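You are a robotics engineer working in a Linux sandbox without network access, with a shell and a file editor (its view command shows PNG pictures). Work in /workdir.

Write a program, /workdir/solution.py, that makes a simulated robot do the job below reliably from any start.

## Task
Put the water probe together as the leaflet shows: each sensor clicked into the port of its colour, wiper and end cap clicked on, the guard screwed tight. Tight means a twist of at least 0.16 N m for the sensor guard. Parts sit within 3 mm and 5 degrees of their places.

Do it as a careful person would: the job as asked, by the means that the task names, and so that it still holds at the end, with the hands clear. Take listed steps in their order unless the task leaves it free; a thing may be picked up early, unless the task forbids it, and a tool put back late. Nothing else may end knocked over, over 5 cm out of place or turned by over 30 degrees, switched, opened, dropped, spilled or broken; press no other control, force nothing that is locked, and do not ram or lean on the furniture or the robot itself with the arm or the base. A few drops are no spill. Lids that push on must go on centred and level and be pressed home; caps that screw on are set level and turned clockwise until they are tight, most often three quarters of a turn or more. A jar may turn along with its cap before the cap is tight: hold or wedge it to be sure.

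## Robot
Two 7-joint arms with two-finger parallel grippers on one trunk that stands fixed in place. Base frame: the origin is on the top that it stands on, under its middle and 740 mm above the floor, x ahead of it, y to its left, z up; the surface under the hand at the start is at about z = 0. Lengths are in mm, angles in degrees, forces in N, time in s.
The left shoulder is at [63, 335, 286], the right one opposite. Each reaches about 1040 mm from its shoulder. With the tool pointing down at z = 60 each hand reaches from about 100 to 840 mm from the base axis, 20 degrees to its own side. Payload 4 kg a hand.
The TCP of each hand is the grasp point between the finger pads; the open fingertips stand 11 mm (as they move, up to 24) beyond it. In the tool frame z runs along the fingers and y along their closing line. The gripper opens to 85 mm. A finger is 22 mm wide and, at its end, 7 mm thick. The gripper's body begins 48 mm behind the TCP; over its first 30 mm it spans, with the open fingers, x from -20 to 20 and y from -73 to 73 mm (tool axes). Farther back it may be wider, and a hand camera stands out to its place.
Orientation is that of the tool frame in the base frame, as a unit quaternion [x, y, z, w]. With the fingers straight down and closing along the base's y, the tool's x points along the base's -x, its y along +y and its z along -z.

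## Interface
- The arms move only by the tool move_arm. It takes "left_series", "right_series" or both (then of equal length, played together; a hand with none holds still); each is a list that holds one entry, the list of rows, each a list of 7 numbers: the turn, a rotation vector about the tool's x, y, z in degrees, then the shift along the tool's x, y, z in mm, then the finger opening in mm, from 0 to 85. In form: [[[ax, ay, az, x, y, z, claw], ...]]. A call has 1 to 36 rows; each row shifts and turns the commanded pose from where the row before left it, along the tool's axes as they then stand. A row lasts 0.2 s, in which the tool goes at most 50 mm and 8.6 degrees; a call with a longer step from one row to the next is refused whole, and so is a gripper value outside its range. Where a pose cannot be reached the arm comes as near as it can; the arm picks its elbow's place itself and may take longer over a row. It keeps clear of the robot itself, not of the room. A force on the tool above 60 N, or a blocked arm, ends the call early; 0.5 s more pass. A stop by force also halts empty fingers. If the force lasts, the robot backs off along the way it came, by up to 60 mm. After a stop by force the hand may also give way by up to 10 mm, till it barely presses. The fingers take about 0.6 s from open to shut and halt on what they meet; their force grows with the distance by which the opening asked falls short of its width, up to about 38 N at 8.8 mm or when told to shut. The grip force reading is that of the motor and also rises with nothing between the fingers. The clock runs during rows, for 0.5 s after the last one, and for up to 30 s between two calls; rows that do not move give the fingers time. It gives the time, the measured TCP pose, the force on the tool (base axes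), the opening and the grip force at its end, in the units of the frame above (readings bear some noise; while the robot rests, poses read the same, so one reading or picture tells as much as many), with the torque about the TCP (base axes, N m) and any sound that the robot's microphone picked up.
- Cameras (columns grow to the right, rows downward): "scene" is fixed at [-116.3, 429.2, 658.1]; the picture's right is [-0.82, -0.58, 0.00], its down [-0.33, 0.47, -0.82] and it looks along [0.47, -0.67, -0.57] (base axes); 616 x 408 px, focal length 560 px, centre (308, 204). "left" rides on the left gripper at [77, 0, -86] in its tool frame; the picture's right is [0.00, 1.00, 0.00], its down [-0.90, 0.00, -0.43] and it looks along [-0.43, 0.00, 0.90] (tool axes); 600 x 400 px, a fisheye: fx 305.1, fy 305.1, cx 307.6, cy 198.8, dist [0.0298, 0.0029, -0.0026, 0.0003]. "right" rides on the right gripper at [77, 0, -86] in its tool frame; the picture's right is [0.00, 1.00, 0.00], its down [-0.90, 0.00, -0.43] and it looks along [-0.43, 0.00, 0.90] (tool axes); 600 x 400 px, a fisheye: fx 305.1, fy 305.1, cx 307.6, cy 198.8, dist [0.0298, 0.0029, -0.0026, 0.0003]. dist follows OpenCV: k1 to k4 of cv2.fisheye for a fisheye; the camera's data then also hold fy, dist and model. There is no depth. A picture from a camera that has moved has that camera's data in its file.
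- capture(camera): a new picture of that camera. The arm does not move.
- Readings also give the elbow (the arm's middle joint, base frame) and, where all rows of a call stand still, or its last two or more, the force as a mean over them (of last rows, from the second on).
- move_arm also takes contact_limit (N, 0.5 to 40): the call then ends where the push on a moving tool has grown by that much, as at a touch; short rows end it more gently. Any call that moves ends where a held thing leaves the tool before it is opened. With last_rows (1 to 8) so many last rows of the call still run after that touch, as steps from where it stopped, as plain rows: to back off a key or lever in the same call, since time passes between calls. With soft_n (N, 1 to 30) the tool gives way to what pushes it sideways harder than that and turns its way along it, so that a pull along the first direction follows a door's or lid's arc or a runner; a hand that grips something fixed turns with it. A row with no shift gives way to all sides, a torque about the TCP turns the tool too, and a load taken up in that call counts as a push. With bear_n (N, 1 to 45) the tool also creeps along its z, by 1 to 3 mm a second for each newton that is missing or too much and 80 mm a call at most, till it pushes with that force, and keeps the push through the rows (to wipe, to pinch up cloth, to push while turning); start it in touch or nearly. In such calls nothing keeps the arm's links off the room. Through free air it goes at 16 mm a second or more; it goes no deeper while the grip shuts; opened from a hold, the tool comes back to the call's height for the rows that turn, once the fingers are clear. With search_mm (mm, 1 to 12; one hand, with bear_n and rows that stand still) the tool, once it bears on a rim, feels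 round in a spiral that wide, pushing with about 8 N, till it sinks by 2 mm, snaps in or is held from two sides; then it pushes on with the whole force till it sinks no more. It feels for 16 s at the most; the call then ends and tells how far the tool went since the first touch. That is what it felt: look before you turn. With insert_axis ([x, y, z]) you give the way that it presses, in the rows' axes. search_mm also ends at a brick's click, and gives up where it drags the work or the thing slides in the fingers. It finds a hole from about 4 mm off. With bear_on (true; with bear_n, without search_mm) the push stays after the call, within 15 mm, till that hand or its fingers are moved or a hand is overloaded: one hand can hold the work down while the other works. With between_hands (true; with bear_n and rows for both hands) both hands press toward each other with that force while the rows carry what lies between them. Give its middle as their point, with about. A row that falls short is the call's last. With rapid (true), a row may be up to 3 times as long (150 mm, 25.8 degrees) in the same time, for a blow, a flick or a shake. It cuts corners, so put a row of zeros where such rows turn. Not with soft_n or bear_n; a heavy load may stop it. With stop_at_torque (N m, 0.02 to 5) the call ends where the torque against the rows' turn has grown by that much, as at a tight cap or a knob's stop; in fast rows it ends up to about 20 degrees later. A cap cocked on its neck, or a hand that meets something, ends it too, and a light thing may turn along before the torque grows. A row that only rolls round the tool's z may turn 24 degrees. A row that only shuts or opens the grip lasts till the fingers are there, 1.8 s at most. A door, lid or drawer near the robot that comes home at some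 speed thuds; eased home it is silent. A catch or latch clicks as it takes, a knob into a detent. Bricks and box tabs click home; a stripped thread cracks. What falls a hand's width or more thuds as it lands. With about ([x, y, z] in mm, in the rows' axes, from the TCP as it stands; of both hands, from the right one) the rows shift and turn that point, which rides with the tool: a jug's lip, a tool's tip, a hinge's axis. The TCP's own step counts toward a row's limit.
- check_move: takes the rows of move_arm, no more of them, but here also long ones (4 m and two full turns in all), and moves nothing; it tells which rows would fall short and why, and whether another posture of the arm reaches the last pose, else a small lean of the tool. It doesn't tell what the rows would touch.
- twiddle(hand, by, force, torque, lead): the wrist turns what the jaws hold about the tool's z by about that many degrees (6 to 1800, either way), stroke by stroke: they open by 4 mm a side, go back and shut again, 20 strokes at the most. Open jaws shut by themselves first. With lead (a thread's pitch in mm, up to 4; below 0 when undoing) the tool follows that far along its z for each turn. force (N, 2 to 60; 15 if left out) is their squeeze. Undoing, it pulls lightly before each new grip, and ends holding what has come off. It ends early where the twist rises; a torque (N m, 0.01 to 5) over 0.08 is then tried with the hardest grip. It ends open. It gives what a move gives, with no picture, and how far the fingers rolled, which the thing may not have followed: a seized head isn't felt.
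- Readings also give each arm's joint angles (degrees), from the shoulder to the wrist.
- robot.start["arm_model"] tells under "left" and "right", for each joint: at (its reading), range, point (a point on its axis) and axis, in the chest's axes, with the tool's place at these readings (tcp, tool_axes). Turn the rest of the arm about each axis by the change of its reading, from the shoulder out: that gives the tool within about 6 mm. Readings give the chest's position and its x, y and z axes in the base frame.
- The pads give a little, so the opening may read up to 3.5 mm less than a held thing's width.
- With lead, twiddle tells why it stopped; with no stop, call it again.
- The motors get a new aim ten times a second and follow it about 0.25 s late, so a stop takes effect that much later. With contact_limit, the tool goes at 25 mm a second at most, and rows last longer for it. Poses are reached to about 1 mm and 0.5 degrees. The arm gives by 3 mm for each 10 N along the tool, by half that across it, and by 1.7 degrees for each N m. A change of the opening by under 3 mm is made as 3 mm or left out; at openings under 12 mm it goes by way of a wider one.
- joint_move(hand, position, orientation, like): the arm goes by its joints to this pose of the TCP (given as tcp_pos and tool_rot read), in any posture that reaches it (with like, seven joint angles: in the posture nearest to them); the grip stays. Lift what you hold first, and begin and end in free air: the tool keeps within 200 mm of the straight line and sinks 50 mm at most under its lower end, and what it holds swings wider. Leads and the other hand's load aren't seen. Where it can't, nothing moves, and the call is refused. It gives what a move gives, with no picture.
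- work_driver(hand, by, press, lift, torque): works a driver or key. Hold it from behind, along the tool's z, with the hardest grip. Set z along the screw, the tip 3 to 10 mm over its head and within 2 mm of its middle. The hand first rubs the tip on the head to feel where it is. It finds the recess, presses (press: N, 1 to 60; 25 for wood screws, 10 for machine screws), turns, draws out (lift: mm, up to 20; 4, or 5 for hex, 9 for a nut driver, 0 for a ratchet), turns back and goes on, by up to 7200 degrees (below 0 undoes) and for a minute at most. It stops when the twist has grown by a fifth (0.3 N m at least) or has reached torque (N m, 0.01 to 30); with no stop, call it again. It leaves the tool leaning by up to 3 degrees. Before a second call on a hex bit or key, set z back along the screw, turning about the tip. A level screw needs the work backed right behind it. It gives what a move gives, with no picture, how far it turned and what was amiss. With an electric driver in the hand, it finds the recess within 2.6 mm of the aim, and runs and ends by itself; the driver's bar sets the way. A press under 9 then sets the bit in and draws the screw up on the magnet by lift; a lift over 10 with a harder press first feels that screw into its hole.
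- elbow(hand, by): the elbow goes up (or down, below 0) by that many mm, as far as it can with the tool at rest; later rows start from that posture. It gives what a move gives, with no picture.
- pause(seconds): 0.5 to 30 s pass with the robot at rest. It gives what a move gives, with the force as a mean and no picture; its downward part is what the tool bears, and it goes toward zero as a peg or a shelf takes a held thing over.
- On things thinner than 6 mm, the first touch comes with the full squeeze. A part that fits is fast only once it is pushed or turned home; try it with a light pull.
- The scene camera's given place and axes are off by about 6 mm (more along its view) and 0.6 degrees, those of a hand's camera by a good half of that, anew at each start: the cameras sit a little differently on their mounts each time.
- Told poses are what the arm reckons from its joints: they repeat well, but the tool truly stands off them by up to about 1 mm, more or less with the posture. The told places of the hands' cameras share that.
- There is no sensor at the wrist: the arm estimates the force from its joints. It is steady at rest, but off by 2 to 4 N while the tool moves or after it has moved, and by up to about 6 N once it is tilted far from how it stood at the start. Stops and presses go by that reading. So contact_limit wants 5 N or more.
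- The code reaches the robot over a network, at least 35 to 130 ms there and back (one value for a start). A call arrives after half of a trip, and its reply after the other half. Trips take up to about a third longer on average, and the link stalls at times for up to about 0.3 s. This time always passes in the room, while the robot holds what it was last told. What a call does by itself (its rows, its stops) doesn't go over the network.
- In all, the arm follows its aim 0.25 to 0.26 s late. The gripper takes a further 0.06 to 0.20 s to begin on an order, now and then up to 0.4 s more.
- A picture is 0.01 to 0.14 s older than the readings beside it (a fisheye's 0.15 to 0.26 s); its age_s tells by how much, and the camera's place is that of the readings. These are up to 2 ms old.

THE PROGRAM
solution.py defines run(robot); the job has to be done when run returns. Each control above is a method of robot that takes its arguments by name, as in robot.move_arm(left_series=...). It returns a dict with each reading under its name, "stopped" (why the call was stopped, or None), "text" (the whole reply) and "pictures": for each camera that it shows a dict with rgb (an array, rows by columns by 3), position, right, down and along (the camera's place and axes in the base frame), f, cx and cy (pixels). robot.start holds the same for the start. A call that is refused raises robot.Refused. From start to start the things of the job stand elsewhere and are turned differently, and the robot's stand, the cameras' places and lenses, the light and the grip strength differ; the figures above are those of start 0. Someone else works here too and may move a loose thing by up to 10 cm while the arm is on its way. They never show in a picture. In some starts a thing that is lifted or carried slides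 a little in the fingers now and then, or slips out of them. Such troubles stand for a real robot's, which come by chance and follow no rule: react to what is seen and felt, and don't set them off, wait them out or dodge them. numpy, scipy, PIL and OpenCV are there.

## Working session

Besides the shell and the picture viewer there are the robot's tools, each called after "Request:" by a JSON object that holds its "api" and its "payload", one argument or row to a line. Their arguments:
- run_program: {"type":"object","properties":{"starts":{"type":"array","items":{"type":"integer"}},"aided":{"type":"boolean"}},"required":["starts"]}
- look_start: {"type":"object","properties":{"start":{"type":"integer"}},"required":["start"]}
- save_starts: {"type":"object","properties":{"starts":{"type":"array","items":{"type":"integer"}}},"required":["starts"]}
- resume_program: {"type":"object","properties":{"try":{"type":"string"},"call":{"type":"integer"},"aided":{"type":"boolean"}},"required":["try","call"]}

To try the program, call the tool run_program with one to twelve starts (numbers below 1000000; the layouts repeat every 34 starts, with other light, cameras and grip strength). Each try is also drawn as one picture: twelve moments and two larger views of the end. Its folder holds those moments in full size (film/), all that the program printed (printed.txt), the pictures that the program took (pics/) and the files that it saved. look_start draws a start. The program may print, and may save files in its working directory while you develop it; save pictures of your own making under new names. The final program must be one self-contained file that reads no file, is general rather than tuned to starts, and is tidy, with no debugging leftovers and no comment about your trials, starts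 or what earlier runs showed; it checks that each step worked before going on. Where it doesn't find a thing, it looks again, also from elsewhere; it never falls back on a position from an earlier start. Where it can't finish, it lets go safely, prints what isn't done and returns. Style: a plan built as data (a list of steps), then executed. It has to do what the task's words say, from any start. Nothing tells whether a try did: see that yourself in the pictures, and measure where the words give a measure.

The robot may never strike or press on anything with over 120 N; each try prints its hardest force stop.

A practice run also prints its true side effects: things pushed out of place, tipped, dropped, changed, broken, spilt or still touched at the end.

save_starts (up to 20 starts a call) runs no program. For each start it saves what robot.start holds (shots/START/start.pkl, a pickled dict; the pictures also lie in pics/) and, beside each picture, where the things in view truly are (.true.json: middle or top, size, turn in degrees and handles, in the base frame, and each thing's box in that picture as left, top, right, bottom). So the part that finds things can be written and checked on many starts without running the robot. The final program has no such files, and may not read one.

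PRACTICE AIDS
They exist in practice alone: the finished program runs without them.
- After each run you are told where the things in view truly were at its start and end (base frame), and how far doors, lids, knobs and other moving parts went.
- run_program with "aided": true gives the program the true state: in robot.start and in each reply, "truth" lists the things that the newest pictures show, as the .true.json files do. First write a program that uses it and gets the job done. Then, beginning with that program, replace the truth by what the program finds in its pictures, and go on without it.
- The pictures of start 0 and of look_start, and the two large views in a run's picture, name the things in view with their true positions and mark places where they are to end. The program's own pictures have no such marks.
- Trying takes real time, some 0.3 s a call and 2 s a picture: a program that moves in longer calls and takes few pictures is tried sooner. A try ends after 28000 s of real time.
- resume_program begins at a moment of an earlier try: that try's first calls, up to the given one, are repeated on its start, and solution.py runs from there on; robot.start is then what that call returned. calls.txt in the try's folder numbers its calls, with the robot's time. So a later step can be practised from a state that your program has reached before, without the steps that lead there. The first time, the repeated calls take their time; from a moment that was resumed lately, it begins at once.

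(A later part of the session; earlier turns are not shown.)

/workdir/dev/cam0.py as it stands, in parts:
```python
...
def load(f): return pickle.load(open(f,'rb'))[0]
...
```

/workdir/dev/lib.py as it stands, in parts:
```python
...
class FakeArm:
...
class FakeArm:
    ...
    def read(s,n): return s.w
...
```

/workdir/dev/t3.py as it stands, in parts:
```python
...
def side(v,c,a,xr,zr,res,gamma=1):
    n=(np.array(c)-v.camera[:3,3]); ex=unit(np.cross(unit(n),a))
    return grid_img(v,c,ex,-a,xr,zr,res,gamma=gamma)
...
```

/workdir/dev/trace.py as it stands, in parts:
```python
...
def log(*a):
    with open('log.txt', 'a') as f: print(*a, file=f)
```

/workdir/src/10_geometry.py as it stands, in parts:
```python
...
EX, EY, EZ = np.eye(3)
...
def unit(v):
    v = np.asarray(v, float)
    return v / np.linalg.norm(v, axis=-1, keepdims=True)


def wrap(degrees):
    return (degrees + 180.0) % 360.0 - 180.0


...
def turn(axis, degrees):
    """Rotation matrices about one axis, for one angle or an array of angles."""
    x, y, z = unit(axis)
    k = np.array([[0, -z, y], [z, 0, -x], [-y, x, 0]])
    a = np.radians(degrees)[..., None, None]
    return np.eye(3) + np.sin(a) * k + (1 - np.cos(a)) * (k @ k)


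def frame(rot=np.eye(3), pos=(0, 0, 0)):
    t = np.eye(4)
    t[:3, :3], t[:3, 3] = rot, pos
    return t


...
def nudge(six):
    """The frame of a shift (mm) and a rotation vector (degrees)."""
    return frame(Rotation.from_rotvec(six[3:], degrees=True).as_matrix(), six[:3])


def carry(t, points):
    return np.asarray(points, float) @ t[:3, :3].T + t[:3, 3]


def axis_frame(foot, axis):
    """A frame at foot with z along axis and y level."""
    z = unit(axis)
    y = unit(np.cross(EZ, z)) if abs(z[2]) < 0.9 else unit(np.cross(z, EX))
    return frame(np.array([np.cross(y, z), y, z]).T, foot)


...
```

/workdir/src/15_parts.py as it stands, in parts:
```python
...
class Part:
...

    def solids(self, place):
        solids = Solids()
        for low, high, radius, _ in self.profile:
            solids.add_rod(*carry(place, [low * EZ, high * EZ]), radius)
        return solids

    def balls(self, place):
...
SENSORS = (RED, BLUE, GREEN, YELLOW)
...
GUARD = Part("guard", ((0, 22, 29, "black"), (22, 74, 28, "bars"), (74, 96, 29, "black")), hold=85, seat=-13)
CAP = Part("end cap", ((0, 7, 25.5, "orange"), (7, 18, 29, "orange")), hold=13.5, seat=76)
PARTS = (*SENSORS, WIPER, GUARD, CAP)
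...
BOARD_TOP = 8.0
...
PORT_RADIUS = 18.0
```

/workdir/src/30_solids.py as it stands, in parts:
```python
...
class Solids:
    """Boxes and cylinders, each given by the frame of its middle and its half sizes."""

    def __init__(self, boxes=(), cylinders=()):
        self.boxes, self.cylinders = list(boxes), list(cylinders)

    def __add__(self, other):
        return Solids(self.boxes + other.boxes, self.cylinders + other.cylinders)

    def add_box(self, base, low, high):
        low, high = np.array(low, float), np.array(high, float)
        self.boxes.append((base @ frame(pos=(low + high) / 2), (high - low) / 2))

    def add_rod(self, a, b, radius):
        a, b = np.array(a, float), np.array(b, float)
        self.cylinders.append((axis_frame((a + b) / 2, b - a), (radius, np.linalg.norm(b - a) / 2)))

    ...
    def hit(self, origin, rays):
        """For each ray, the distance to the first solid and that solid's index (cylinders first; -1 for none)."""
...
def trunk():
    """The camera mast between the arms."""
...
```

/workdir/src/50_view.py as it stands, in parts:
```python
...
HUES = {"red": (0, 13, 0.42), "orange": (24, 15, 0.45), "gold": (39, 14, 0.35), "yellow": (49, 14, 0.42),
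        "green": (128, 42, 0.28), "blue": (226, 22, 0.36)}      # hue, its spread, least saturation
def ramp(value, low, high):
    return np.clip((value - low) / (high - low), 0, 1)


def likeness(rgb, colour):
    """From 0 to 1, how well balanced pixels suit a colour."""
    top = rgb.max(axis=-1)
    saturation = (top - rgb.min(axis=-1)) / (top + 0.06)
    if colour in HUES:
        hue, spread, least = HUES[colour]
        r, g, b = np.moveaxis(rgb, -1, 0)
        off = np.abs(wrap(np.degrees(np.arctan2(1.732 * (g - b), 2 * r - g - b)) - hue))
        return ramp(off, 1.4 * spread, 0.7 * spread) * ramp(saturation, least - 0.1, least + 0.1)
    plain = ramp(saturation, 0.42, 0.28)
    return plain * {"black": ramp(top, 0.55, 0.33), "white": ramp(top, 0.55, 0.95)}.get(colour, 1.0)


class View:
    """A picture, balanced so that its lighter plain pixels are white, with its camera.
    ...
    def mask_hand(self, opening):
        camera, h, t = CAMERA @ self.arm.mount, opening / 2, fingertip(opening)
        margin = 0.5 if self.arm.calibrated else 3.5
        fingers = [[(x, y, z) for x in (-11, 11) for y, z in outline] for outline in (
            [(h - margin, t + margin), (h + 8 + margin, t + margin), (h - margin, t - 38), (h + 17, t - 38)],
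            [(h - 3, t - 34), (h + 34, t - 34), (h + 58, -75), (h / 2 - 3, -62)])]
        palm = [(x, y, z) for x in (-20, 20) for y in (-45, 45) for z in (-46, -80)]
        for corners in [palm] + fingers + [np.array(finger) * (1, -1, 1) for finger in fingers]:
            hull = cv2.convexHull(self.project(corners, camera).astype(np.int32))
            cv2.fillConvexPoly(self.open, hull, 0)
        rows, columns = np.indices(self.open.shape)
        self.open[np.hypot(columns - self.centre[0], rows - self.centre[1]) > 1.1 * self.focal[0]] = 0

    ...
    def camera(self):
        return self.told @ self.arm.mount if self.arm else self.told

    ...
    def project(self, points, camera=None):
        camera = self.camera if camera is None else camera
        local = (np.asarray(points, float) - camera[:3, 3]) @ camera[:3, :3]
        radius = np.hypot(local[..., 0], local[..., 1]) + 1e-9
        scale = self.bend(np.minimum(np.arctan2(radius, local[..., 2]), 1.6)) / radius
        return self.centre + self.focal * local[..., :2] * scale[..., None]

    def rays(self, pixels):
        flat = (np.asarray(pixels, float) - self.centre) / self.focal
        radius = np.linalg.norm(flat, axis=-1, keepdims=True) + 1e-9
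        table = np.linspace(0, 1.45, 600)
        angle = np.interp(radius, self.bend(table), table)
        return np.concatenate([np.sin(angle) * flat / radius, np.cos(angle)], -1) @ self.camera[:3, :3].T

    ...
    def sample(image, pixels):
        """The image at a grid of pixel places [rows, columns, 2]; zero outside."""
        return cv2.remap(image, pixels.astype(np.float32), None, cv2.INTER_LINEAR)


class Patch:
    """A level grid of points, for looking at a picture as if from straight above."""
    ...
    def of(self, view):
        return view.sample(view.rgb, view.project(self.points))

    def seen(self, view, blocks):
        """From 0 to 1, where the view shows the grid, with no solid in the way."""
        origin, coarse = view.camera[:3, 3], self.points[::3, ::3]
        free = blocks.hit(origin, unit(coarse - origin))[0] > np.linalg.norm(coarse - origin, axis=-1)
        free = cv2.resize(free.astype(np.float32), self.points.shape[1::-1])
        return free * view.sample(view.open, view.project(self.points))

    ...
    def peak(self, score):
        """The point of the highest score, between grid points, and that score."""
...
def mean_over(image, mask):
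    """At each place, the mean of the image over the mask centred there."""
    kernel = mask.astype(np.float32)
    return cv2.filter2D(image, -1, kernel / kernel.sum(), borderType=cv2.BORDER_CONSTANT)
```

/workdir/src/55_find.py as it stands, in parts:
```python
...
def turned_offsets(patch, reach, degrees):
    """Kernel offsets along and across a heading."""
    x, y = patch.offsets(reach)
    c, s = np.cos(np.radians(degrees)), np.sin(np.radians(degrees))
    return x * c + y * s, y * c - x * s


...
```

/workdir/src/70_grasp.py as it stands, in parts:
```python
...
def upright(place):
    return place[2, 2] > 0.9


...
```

View /tmp/m.png

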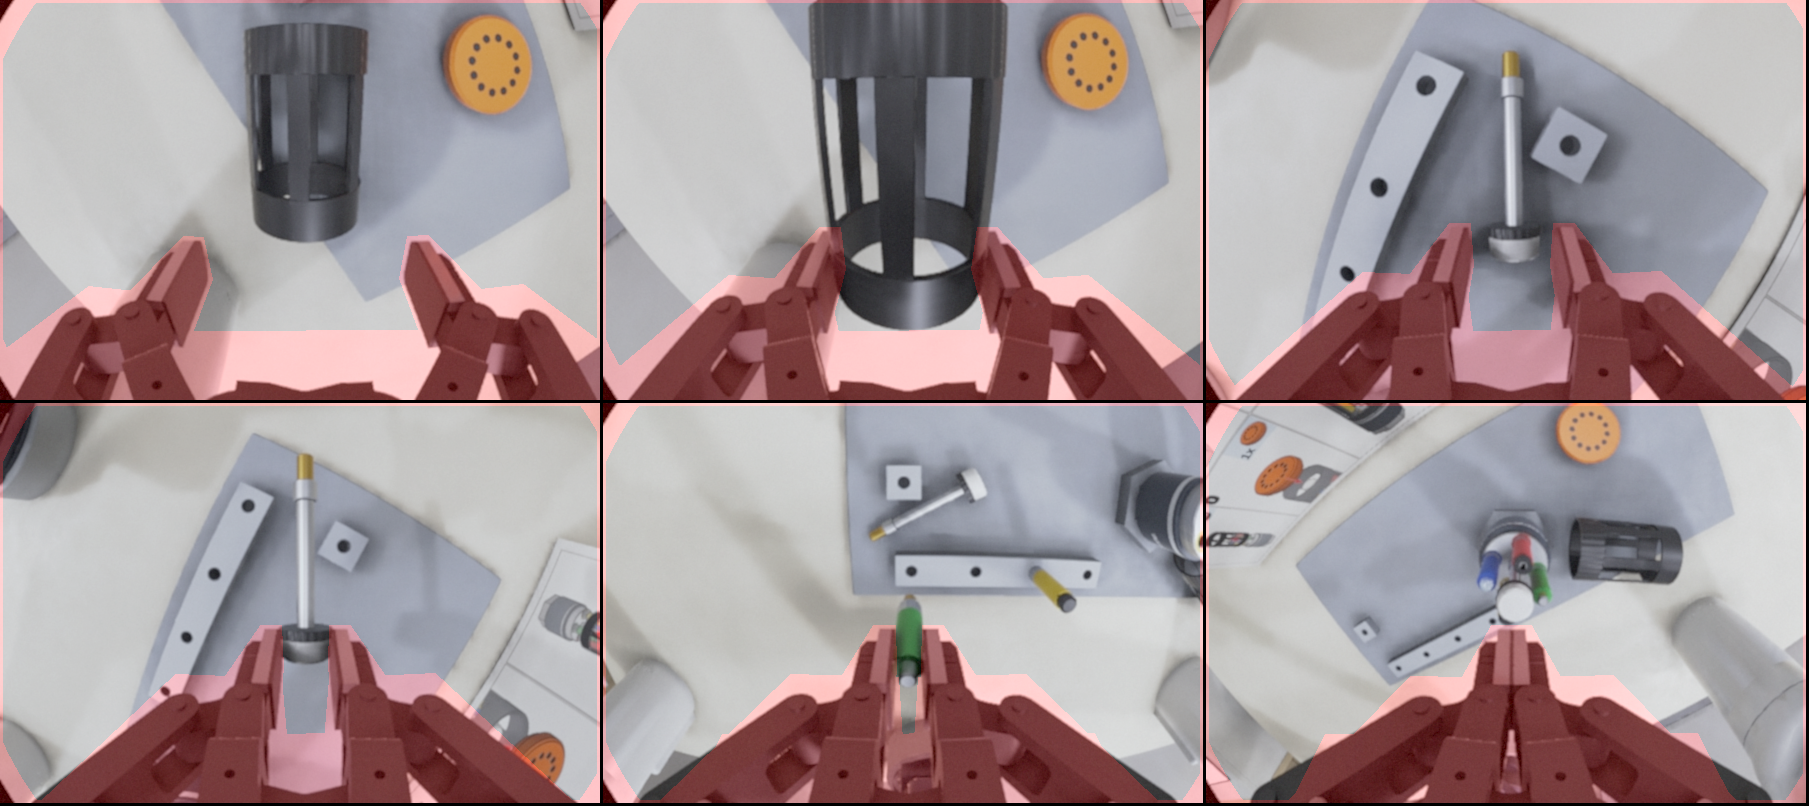

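```bash
cd /workdir && python - <<'E'
s=open('src/50_view.py').read()
s=s.replace("(h + 34, t - 34), (h + 58, -75)","(h + 34, t - 34), (h / 2 + 80, -70)")
open('src/50_view.py','w').write(s)

s=open('src/30_solids.py').read()
s=s.replace('''    def __init__(self, boxes=(), cylinders=()):
        self.boxes, self.cylinders = list(boxes), list(cylinders)

    def __add__(self, other):
        return Solids(self.boxes + other.boxes, self.cylinders + other.cylinders)
''','''    def __init__(self, boxes=(), cylinders=(), colours=()):
        self.boxes, self.cylinders, self.colours = list(boxes), list(cylinders), list(colours)

    def __add__(self, other):
        return Solids(self.boxes + other.boxes, self.cylinders + other.cylinders, self.colours + other.colours)

    def moved(self, motion):
        boxes, cylinders = ([(motion @ t, half) for t, half in group] for group in (self.boxes, self.cylinders))
        return Solids(boxes, cylinders, self.colours)
''')
s=s.replace('''    def add_rod(self, a, b, radius):
        a, b = np.array(a, float), np.array(b, float)
''','''    def add_rod(self, a, b, radius, colour=None):
        a, b = np.array(a, float), np.array(b, float)
        self.colours.append(colour)
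''')
open('src/30_solids.py','w').write(s)

s=open('src/15_parts.py').read()
s=s.replace('''    def solids(self, place):
        solids = Solids()
        for low, high, radius, _ in self.profile:
            solids.add_rod(*carry(place, [low * EZ, high * EZ]), radius)
        return solids
''','''    def solids(self, place, bars=True):
        solids = Solids()
        for low, high, radius, colour in self.profile:
            if bars or colour != "bars":
                solids.add_rod(*carry(place, [low * EZ, high * EZ]), radius, colour)
        return solids
''')
open('src/15_parts.py','w').write(s)
E
cat > src/53_fit.py <<'E'
# ---------------------------------------------------------------- fitting outlines to pictures


def outline(view, shape, blocks):
    """Points on the outlines of a shape's cylinders that a view shows, with their
    pixels, the outward directions in the picture, and the colours inside."""
    origin = view.camera[:3, 3]
    points, tangents, owners = [], [], []
    for i, (t, (radius, half)) in enumerate(shape.cylinders):
        eye = carry(np.linalg.inv(t), origin)
        spacing = 3.5 * np.linalg.norm(eye) / view.focal[0]
        spokes = turn(EZ, np.linspace(0, 360, int(np.clip(6.3 * radius / spacing, 12, 90)), endpoint=False)) @ EX
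        local = [(radius * spokes + end * EZ, np.cross(EZ, spokes)) for end in (-half, half)]
        if np.hypot(*eye[:2]) > radius and half > spacing / 2:
            heights = np.linspace(-half, half, int(2 * half / spacing) + 3)[1:-1, None] * EZ
            for spoke in turn(EZ, np.degrees(np.arccos(radius / np.hypot(*eye[:2]))) * np.array([1, -1])) @ unit(eye * (1, 1, 0)):
                local.append((radius * spoke + heights, np.tile(EZ, (len(heights), 1))))
        for where, along in local:
            points.append(carry(t, where))
            tangents.append(along @ t[:3, :3].T)
            owners += [i] * len(where)
    points, tangents, owners = np.vstack(points), np.vstack(tangents), np.array(owners)
    pixels = view.project(points)
    normals = unit(view.project(points + 0.1 * tangents) - pixels + 1e-9) @ np.array([[0, 1], [-1, 0]])
    scene = shape + blocks
    distance, index = scene.hit(origin, view.rays(np.array([pixels + 1.2 * normals, pixels - 1.2 * normals])))
    flipped = index[0] == owners
    normals[flipped] *= -1
    distance, beyond = np.where(flipped, distance[1], distance[0]), np.where(flipped, index[1], index[0])
    names = np.array(scene.colours + [None] * (len(scene.boxes) + 1))
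    colours = names[owners]
    keep = (flipped != (index[1] == owners)) & (distance > np.linalg.norm(points - origin, axis=1) - 3)
    keep &= (names[beyond] != colours) | (distance > np.linalg.norm(points - origin, axis=1) + 12)
    keep &= view.sample(view.open, (pixels + 1.5 * normals)[None])[0] > 0.9
    return points[keep], pixels[keep], normals[keep], colours[keep]


def edge_strengths(view, pixels, normals, colours, reach):
    """For each outline point, how well an edge of its colour shows at each half pixel along its normal."""
    steps = np.arange(-2 * reach - 5, 2 * reach + 6)[None, :, None] / 2
    line = pixels[:, None] + steps * normals[:, None]
    across = normals[:, None] @ np.array([[0, 1.2], [-1.2, 0]])
    rgb = sum(view.sample(view.rgb, line + k * across) for k in (-1, 0, 1)) / 3
    light = ndimage.uniform_filter1d(rgb.max(axis=2), 15, axis=1)[:, 5:-5]
    change = np.linalg.norm(rgb[:, 7:-3] - rgb[:, 3:-7], axis=2) / (light + 0.25)
    strength = change / (change + 0.1) * (change / (ndimage.maximum_filter1d(change, 9, axis=1) + 1e-6)) ** 3
    inside, outside = rgb[:, :-10], rgb[:, 10:]
    for colour in set(colours):
        rows = colours == colour
        gate = likeness(inside[rows], "steel" if colour == "white" else colour)
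        if colour in HUES:
            gate *= 1 - 0.8 * likeness(outside[rows], colour)
        elif colour == "black":
            gate *= outside[rows].sum(axis=2) > inside[rows].sum(axis=2)
        strength[rows] *= gate * (0.7 if colour in ("steel", "white") else 1.0)
    return strength * (view.sample(view.open, line[:, 5:-5]) > 0.9)


def fit(shape, pivot, spread, views, blocks):
    """Move a shape, given in its pivot frame, so that its outline suits the views. The spread is how far
    the pivot may be off along and about its axes (mm, degrees). Returns the new pivot and the support, 0 to 1."""
    spread, found = np.array(spread, float), np.zeros(6)
    random, support = np.random.default_rng(0), 0.0
    for reach, width in ((26, 1.0), (10, 0.35), (4, 0.0), (3, 0.0)):
        place = pivot @ nudge(found * spread)
        motions = [pivot @ nudge((found + 0.01 * e) * spread) @ np.linalg.inv(place) for e in np.eye(6)]
        slopes, tables = [], []
        for view in views:
            points, pixels, normals, colours = outline(view, shape.moved(place), blocks)
            if len(points):
                slopes.append(np.stack([((view.project(carry(m, points)) - pixels) * normals).sum(axis=1) * 100 for m in motions], 1))
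                tables.append(edge_strengths(view, pixels, normals, colours, reach))
        if sum(map(len, tables)) < 12:
            return pivot, 0.0
        slopes, table = np.vstack(slopes), np.vstack(tables)
        step = rough_step(slopes, table, found, width, random) if width else np.zeros(6)
        step, support = fine_step(slopes, table, found, step)
        found += step
    return pivot @ nudge(found * spread), support


def rough_step(slopes, table, found, width, random):
    """The best of many random steps, drawn ever closer round the better ones."""
    mean, scatter, rows = np.zeros(6), np.eye(6) * width * 1.2, np.arange(len(table))
    for _ in range(7):
        steps = mean + random.normal(size=(700, 6)) @ scatter
        steps[0] = mean
        offsets = 2 * steps @ slopes.T
        blur = np.clip(np.median(offsets.std(axis=0)) / 4, 1.5, 6)
        soft = np.pad(ndimage.gaussian_filter1d(ndimage.maximum_filter1d(table, 2 * int(blur) + 1), blur), ((0, 0), (1, 1)))
        columns = np.clip(np.rint(offsets + soft.shape[1] // 2), 0, soft.shape[1] - 1).astype(int)
        score = soft[rows, columns].mean(axis=1) - 0.004 * ((found + steps) ** 2).sum(axis=1)
        best = steps[np.argsort(-score)[:40]]
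        mean, scatter = best[:10].mean(axis=0), np.linalg.cholesky(np.cov(best.T) * 1.3 + 1e-8 * np.eye(6)).T
    return mean


def fine_step(slopes, table, found, step):
    """Least squares to the nearest edges, and the mean strength of the edges that are met."""
    offsets = (np.arange(table.shape[1]) - table.shape[1] // 2) / 2
    for sigma in (2.0, 1.5, 1.2, 1.0, 1.0, 1.0):
        near = table * np.exp(-0.5 * ((offsets - (slopes @ step)[:, None]) / sigma) ** 2)
        weights, targets = near.max(axis=1), near @ offsets / (near.sum(axis=1) + 1e-9)
        targets += 0.5 * (targets - slopes @ step)
        step = np.linalg.solve(slopes.T * weights @ slopes + np.eye(6), slopes.T * weights @ targets - found)
    return step, float(weights.mean())
E
cat >> src/55_find.py <<'E'


def port_points(probe):
    return carry(probe, turn(EZ, 45 + 90 * np.arange(4.0)) @ EX * PORT_RADIUS)


def find_ports(view, probe, reach):
    """The pixels and the hues of the four coloured rings on the probe's top, or None."""
    middle = probe[:3, 3]
    patch = Patch(middle - reach - 30, middle + reach + 30, middle[2], 0.5)
    rgb = patch.of(view)
    chroma, radius = np.ptp(rgb, axis=2), np.hypot(*patch.offsets(10))
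    ring = (radius > 5.3) & (radius < 7.4)
    rings = mean_over(chroma, ring) - mean_over(chroma, (radius > 8) & (radius < 9.5)) / 2 - mean_over(chroma, (radius > 3) & (radius < 4.8)) / 2
    wide, best = ndimage.maximum_filter(rings, 5), (-np.inf, None)
    for yaw in np.arange(-45, 45, 3.0):
        offsets = (port_points(probe @ frame(turn(EZ, yaw))) - middle)[:, :2]
        scores = np.array([np.roll(wide, -np.rint(offset / patch.step).astype(int), (0, 1)) for offset in offsets])
        point, value = patch.peak(scores.min(axis=0) + scores.mean(axis=0))
        if value > best[0]:
            best = (value, point[:2] + offsets)
    peaks = [patch.peak(np.where(np.linalg.norm(patch.points[..., :2] - guess, axis=2) < 3.5, rings, 0)) for guess in best[1]]
    if min(value for _, value in peaks) < 0.05:
        return None
    tints = mean_over(rgb, ring)
    tints = [tints[tuple(np.rint((point - patch.points[0, 0])[:2] / patch.step).astype(int))] for point, _ in peaks]
    return view.project([point for point, _ in peaks]), hue_of(np.array(tints))


def calibrate(sightings, probe):
    """The camera's mount, the probe's frame and the misfit in pixels, from the ports' pixels in several views."""
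    def misfit(x):
        points = port_points(probe @ nudge([*x[6:9], 0, 0, x[9]]))
        pixels = [(view.project(points, view.told @ nudge(x[:6])) - seen).ravel() / 0.6 for view, seen in sightings]
        return np.concatenate([*pixels, x[:3] / 3, x[3:6] / 0.35, [x[8] / 0.7]])

    x = least_squares(misfit, np.zeros(10)).x
    return nudge(x[:6]), probe @ nudge([*x[6:9], 0, 0, x[9]]), 0.6 * np.sqrt((misfit(x)[:-7] ** 2).mean())


def colour_maps(views, blocks, patch, colours):
    """For each colour, its likeness over a level patch, taken most from the views that stand right above."""
    maps, total = dict.fromkeys(colours, 0.0), 1e-4
    for view in views:
        way = view.camera[:3, 3] - patch.points
        distance = np.linalg.norm(way, axis=2)
        weight = (patch.seen(view, blocks) * (way[..., 2] / distance) ** 6 * (300 / distance) ** 2).astype(np.float32)
        rgb, total = patch.of(view), total + weight
        for colour in colours:
            if colour in ("steel", "white"):
                light = np.log(rgb[..., 1] + 0.1)
                like = ramp(np.abs(light - cv2.blur(light, (9, 9))), 0.02, 0.15) * likeness(rgb, "steel")
            else:
                like = likeness(rgb, colour)
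            maps[colour] = maps[colour] + weight * like.astype(np.float32)
    return {colour: like / total for colour, like in maps.items()}


def lying_guesses(part, views, blocks, low, high):
    """The score and the frame of the places where the part may lie on its side."""
    sections = [section for section in part.profile if section[1] - section[0] > 2]
    patch = Patch(low, high, BOARD_TOP / 2 + max(part.width / 2 - 3, 6), 3.0 if part is GUARD else 1.5)
    maps = colour_maps(views, blocks, patch, {section[3].replace("bars", "black") for section in sections})
    guesses = []
    for heading in np.arange(0, 360, 7.5):
        along, across = turned_offsets(patch, part.length / 2 + part.width / 2 + 8, heading)
        along, across, score, total = along + part.length / 2, np.abs(across), 0, 0
        for colour, like in maps.items():
            mine = [section for section in sections if section[3].replace("bars", "black") == colour]
            inside, near = (np.any([(along > a - grow) & (along < b + grow) & (across < radius + grow)
                                    for a, b, radius, _ in mine], axis=0) for grow in (0, 7))
            weight = 2 if colour in HUES else 1
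            score, total = score + weight * (mean_over(like, inside) - mean_over(like, near & ~inside)).clip(0) ** 0.5, total + weight
        axis = turn(EZ, heading) @ EX
        point, value = patch.peak(score / total)
        guesses.append((value, axis_frame(point - part.length / 2 * axis, axis)))
    return guesses


def standing_guess(part, views, blocks, low, high):
    """The score and the frame of the place where the part most likely stands upright."""
    a, b, radius, colour = max(part.profile, key=lambda section: (section[3] in HUES, section[1] - section[0]))
    score, colour = 0, colour.replace("bars", "black")
    heights = [b] if part is CAP else np.linspace(a, b, 7)[1::2] if part in SENSORS else [20, part.length - 12]
    for height in heights:
        patch = Patch(low, high, BOARD_TOP + height, 3.0 if radius > 20 else 1.5)
        like, distance = colour_maps(views, blocks, patch, [colour])[colour], np.hypot(*patch.offsets(radius + 10))
        score += mean_over(like, distance < radius) - mean_over(like, (distance > radius + 2) & (distance < radius + 10))
    point, value = patch.peak(score / len(heights))
    return value, frame(pos=(*point[:2], BOARD_TOP))
E
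python - <<'E'
s=open('/workdir/src/50_view.py').read()
s=s.replace('''        r, g, b = np.moveaxis(rgb, -1, 0)
        off = np.abs(wrap(np.degrees(np.arctan2(1.732 * (g - b), 2 * r - g - b)) - hue))
''','''        off = np.abs(wrap(hue_of(rgb) - hue))
''')
s=s.replace('''def likeness(''','''def hue_of(rgb):
    r, g, b = np.moveaxis(rgb, -1, 0)
    return np.degrees(np.arctan2(1.732 * (g - b), 2 * r - g - b))


def likeness(''')
open('/workdir/src/50_view.py','w').write(s)
E
cat >> dev/lib.py <<'E'
def overlay(v,shape,blocks=None,crop=True,scale=3,size=150):
    im=np.clip(v.rgb**.7*190,0,255).astype(np.uint8)
    im=cv2.resize(im,None,fx=scale,fy=scale,interpolation=cv2.INTER_CUBIC)
    P,px,n,c=outline(v,shape,blocks or Solids())
    for p in px: cv2.circle(im,tuple(np.rint((p+.5)*scale-.5).astype(int).tolist()),1,(255,0,255),-1)
    if crop and len(px):
        m=(px.min(0)+px.max(0))/2*scale; h=max(np.ptp(px,axis=0).max()*scale/2+25,100)
        M=np.array([[size/h,0,size-m[0]*size/h],[0,size/h,size-m[1]*size/h]])
        im=cv2.warpAffine(im,M,(2*size,2*size),flags=cv2.INTER_AREA)
    return im
def loadv(f,mount=None):
    p,t,s=pickle.load(open(f+'.pkl','rb')); return View(p,FakeArm(s['left_gripper_width'],mount)),t,s
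def tool_of(s,side='left'): return frame(Rotation.from_quat(s[side+'_tool_rot']).as_matrix(),s[side+'_tcp_pos'])
def desc(part,pl):
    a=pl[:3,2]; return f"c{carry(pl,part.length/2*EZ)} foot{pl[:3,3]} tilt{np.degrees(np.arccos(a[2])):.1f} head{np.degrees(np.arctan2(a[1],a[0])):.1f}"
E
cat > /tmp/a.py <<'E'
exec(open('dev/lib.py').read())
M=pickle.load(open('dev/mountL0.pkl','rb'))
d='runs/008_start0/'
vs=[loadv(d+f'cal{i}')[0] for i in range(5)]
probe=frame(pos=(280,-160,83)); t0=time.time()
S=[find_ports(v,probe,25) for v in vs]; print([s[1] for s in S],time.time()-t0)
m,probe,e=calibrate([(v,s[0]) for v,s in zip(vs,S)],probe); print(m[:3,3],M[:3,3],probe[:3,3],e)
for v in vs: v.arm.mount=m
blocks=trunk(); blocks.add_rod((272,-170,0),(272,-170,85),33); blocks.add_box(frame(),(402,-900,0),(900,900,300))
lo,hi=(100,-600),(410,300)
ims=[]
for part in PARTS:
    t0=time.time()
    G=[standing_guess(part,vs,blocks,lo,hi)]+(sorted(lying_guesses(part,vs,blocks,lo,hi),key=lambda g:-g[0])[:2] if part is not CAP else [])
    print(part.name,round(time.time()-t0,1))
    for sc,pl in G:
        t0=time.time(); mid=frame(pos=(0,0,part.length/2))
        p2,su=fit(part.solids(np.linalg.inv(mid),bars=False),pl@mid,(4,4,4,5,5,0),vs,blocks); p2=p2@np.linalg.inv(mid)
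        print('  ',round(sc,2),desc(part,pl),'->',round(su,2),desc(part,p2),round(time.time()-t0,1))
E
python /tmp/a.py
```

```text
[array([-132.9,   55.5,  141.1,  -12.6], dtype=float32), array([-130.8,   56.1,  130.5,   -3. ], dtype=float32), array([-136.9,   57.2,  138.3,   -6. ], dtype=float32), array([-136.1,   56.8,  132.3,   -5.8], dtype=float32), array([-132.4,   55.8,  132.8,   -4.4], dtype=float32)] 0.27089786529541016
[0.4 2.3 0.1] [ 0.3  2.3 -0.4] [ 270.9 -169.7   82.6] 0.2823235491151182
red sensor 3.7
   0.66 c[ 210.8 -109.7   41. ] foot[ 210.8 -109.7    8. ] tilt0.0 head0.0 -> 0.51 c[ 210.2 -108.7   43.3] foot[ 210.2 -108.6   10.3] tilt0.2 head-51.6 0.1
   0.39 c[249.5  27.3  10. ] foot[233.   55.9  10. ] tilt90.0 head-60.0 -> 0.19 c[248.8  28.6   6.3] foot[233.8  58.    7.9] tilt92.8 head-62.9 0.1
   0.38 c[252.2  29.7  10. ] foot[232.1  55.8  10. ] tilt90.0 head-52.5 -> 0.19 c[253.8  28.5  13.4] foot[233.8  54.7  11.6] tilt86.8 head-52.6 0.1
blue sensor 2.9
   0.77 c[210.6 -18.7  38. ] foot[210.6 -18.7   8. ] tilt0.0 head0.0 -> 0.44 c[210.9 -18.4  43.9] foot[211.7 -19.5  13.9] tilt2.5 head124.8 0.1
   0.45 c[222.2  36.5  10. ] foot[240.4  60.4  10. ] tilt90.0 head-127.5 -> 0.16 c[218.6  34.1   8.4] foot[235.7  58.7   6.2] tilt86.0 head-124.8 0.1
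   0.44 c[220.5  38.   10. ] foot[241.8  59.3  10. ] tilt90.0 head-135.0 -> 0.16 c[218.6  34.4   8.1] foot[235.7  58.9   6. ] tilt85.9 head-125.0 0.1
green sensor 3.0
   0.75 c[210.5  28.2  42. ] foot[210.5  28.2   8. ] tilt0.0 head0.0 -> 0.43 c[210.9  29.2  42.9] foot[210.7  30.6   8.9] tilt2.5 head-84.6 0.1
   0.42 c[207.1  61.3  10. ] foot[239.9  52.5  10. ] tilt90.0 head165.0 -> 0.14 c[204.7  61.9  11.3] foot[237.7  53.8  10.1] tilt87.9 head166.3 0.1
   0.41 c[207.5  64.3  10. ] foot[238.9  51.2  10. ] tilt90.0 head157.5 -> 0.14 c[206.2  64.1   9. ] foot[237.2  50.8  13.5] tilt97.6 head156.8 0.1
yellow sensor 3.4
   0.72 c[211.5 -64.   41.5] foot[211.5 -64.    8. ] tilt0.0 head0.0 -> 0.53 c[210.2 -63.   43.1] foot[210.1 -62.8   9.7] tilt0.4 head-48.2 0.1
   0.39 c[252.7  29.1  10. ] foot[232.3  55.7  10. ] tilt90.0 head-52.5 -> 0.21 c[253.7  28.9  13.2] foot[233.7  55.6  10.2] tilt84.9 head-53.2 0.1
   0.38 c[249.2  27.   10. ] foot[232.4  56.   10. ] tilt90.0 head-60.0 -> 0.18 c[248.6  29.    5.9] foot[233.9  59.1   6.7] tilt91.4 head-63.9 0.1
wiper 3.2
   0.38 c[ 318.9 -262.    50. ] foot[ 318.9 -262.     8. ] tilt0.0 head0.0 -> 0.03 c[ 318.2 -262.3   52.3] foot[ 322.2 -265.    10.6] tilt6.6 head146.6 0.3
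   0.53 c[250.1  24.4  11.8] foot[229.1  60.8  11.8] tilt90.0 head-60.0 -> 0.44 c[254.   20.   14.7] foot[234.3  56.9  10.6] tilt84.4 head-61.9 0.1
   0.48 c[225.6  17.6  11.8] foot[236.5  58.1  11.8] tilt90.0 head-105.0 -> 0.19 c[226.6  14.6  10.9] foot[234.9  55.8  10.2] tilt89.1 head-101.5 0.1
guard 0.5
   0.35 c[ 237.5 -232.4   56. ] foot[ 237.5 -232.4    8. ] tilt0.0 head0.0 -> 0.16 c[ 234.4 -236.4   58.1] foot[ 236.3 -235.1   10.2] tilt2.7 head-147.0 0.2
   0.72 c[ 225.  -250.8   30. ] foot[ 201.  -292.3   30. ] tilt90.0 head60.0 -> 0.56 c[ 219.9 -259.9   35.2] foot[ 194.7 -300.8   35.7] tilt90.6 head58.4 0.2
   0.72 c[ 225.  -250.8   30. ] foot[ 249.  -209.2   30. ] tilt90.0 head-120.0 -> 0.56 c[ 219.9 -259.9   35.2] foot[ 245.1 -219.    34.7] tilt89.4 head-121.6 0.2
end cap 0.1
   0.95 c[ 331.4 -279.1   17. ] foot[ 331.4 -279.1    8. ] tilt0.0 head0.0 -> 0.6 c[ 333.2 -281.7   15.3] foot[ 332.9 -281.2    6.3] tilt3.7 head-55.8 0.1
```

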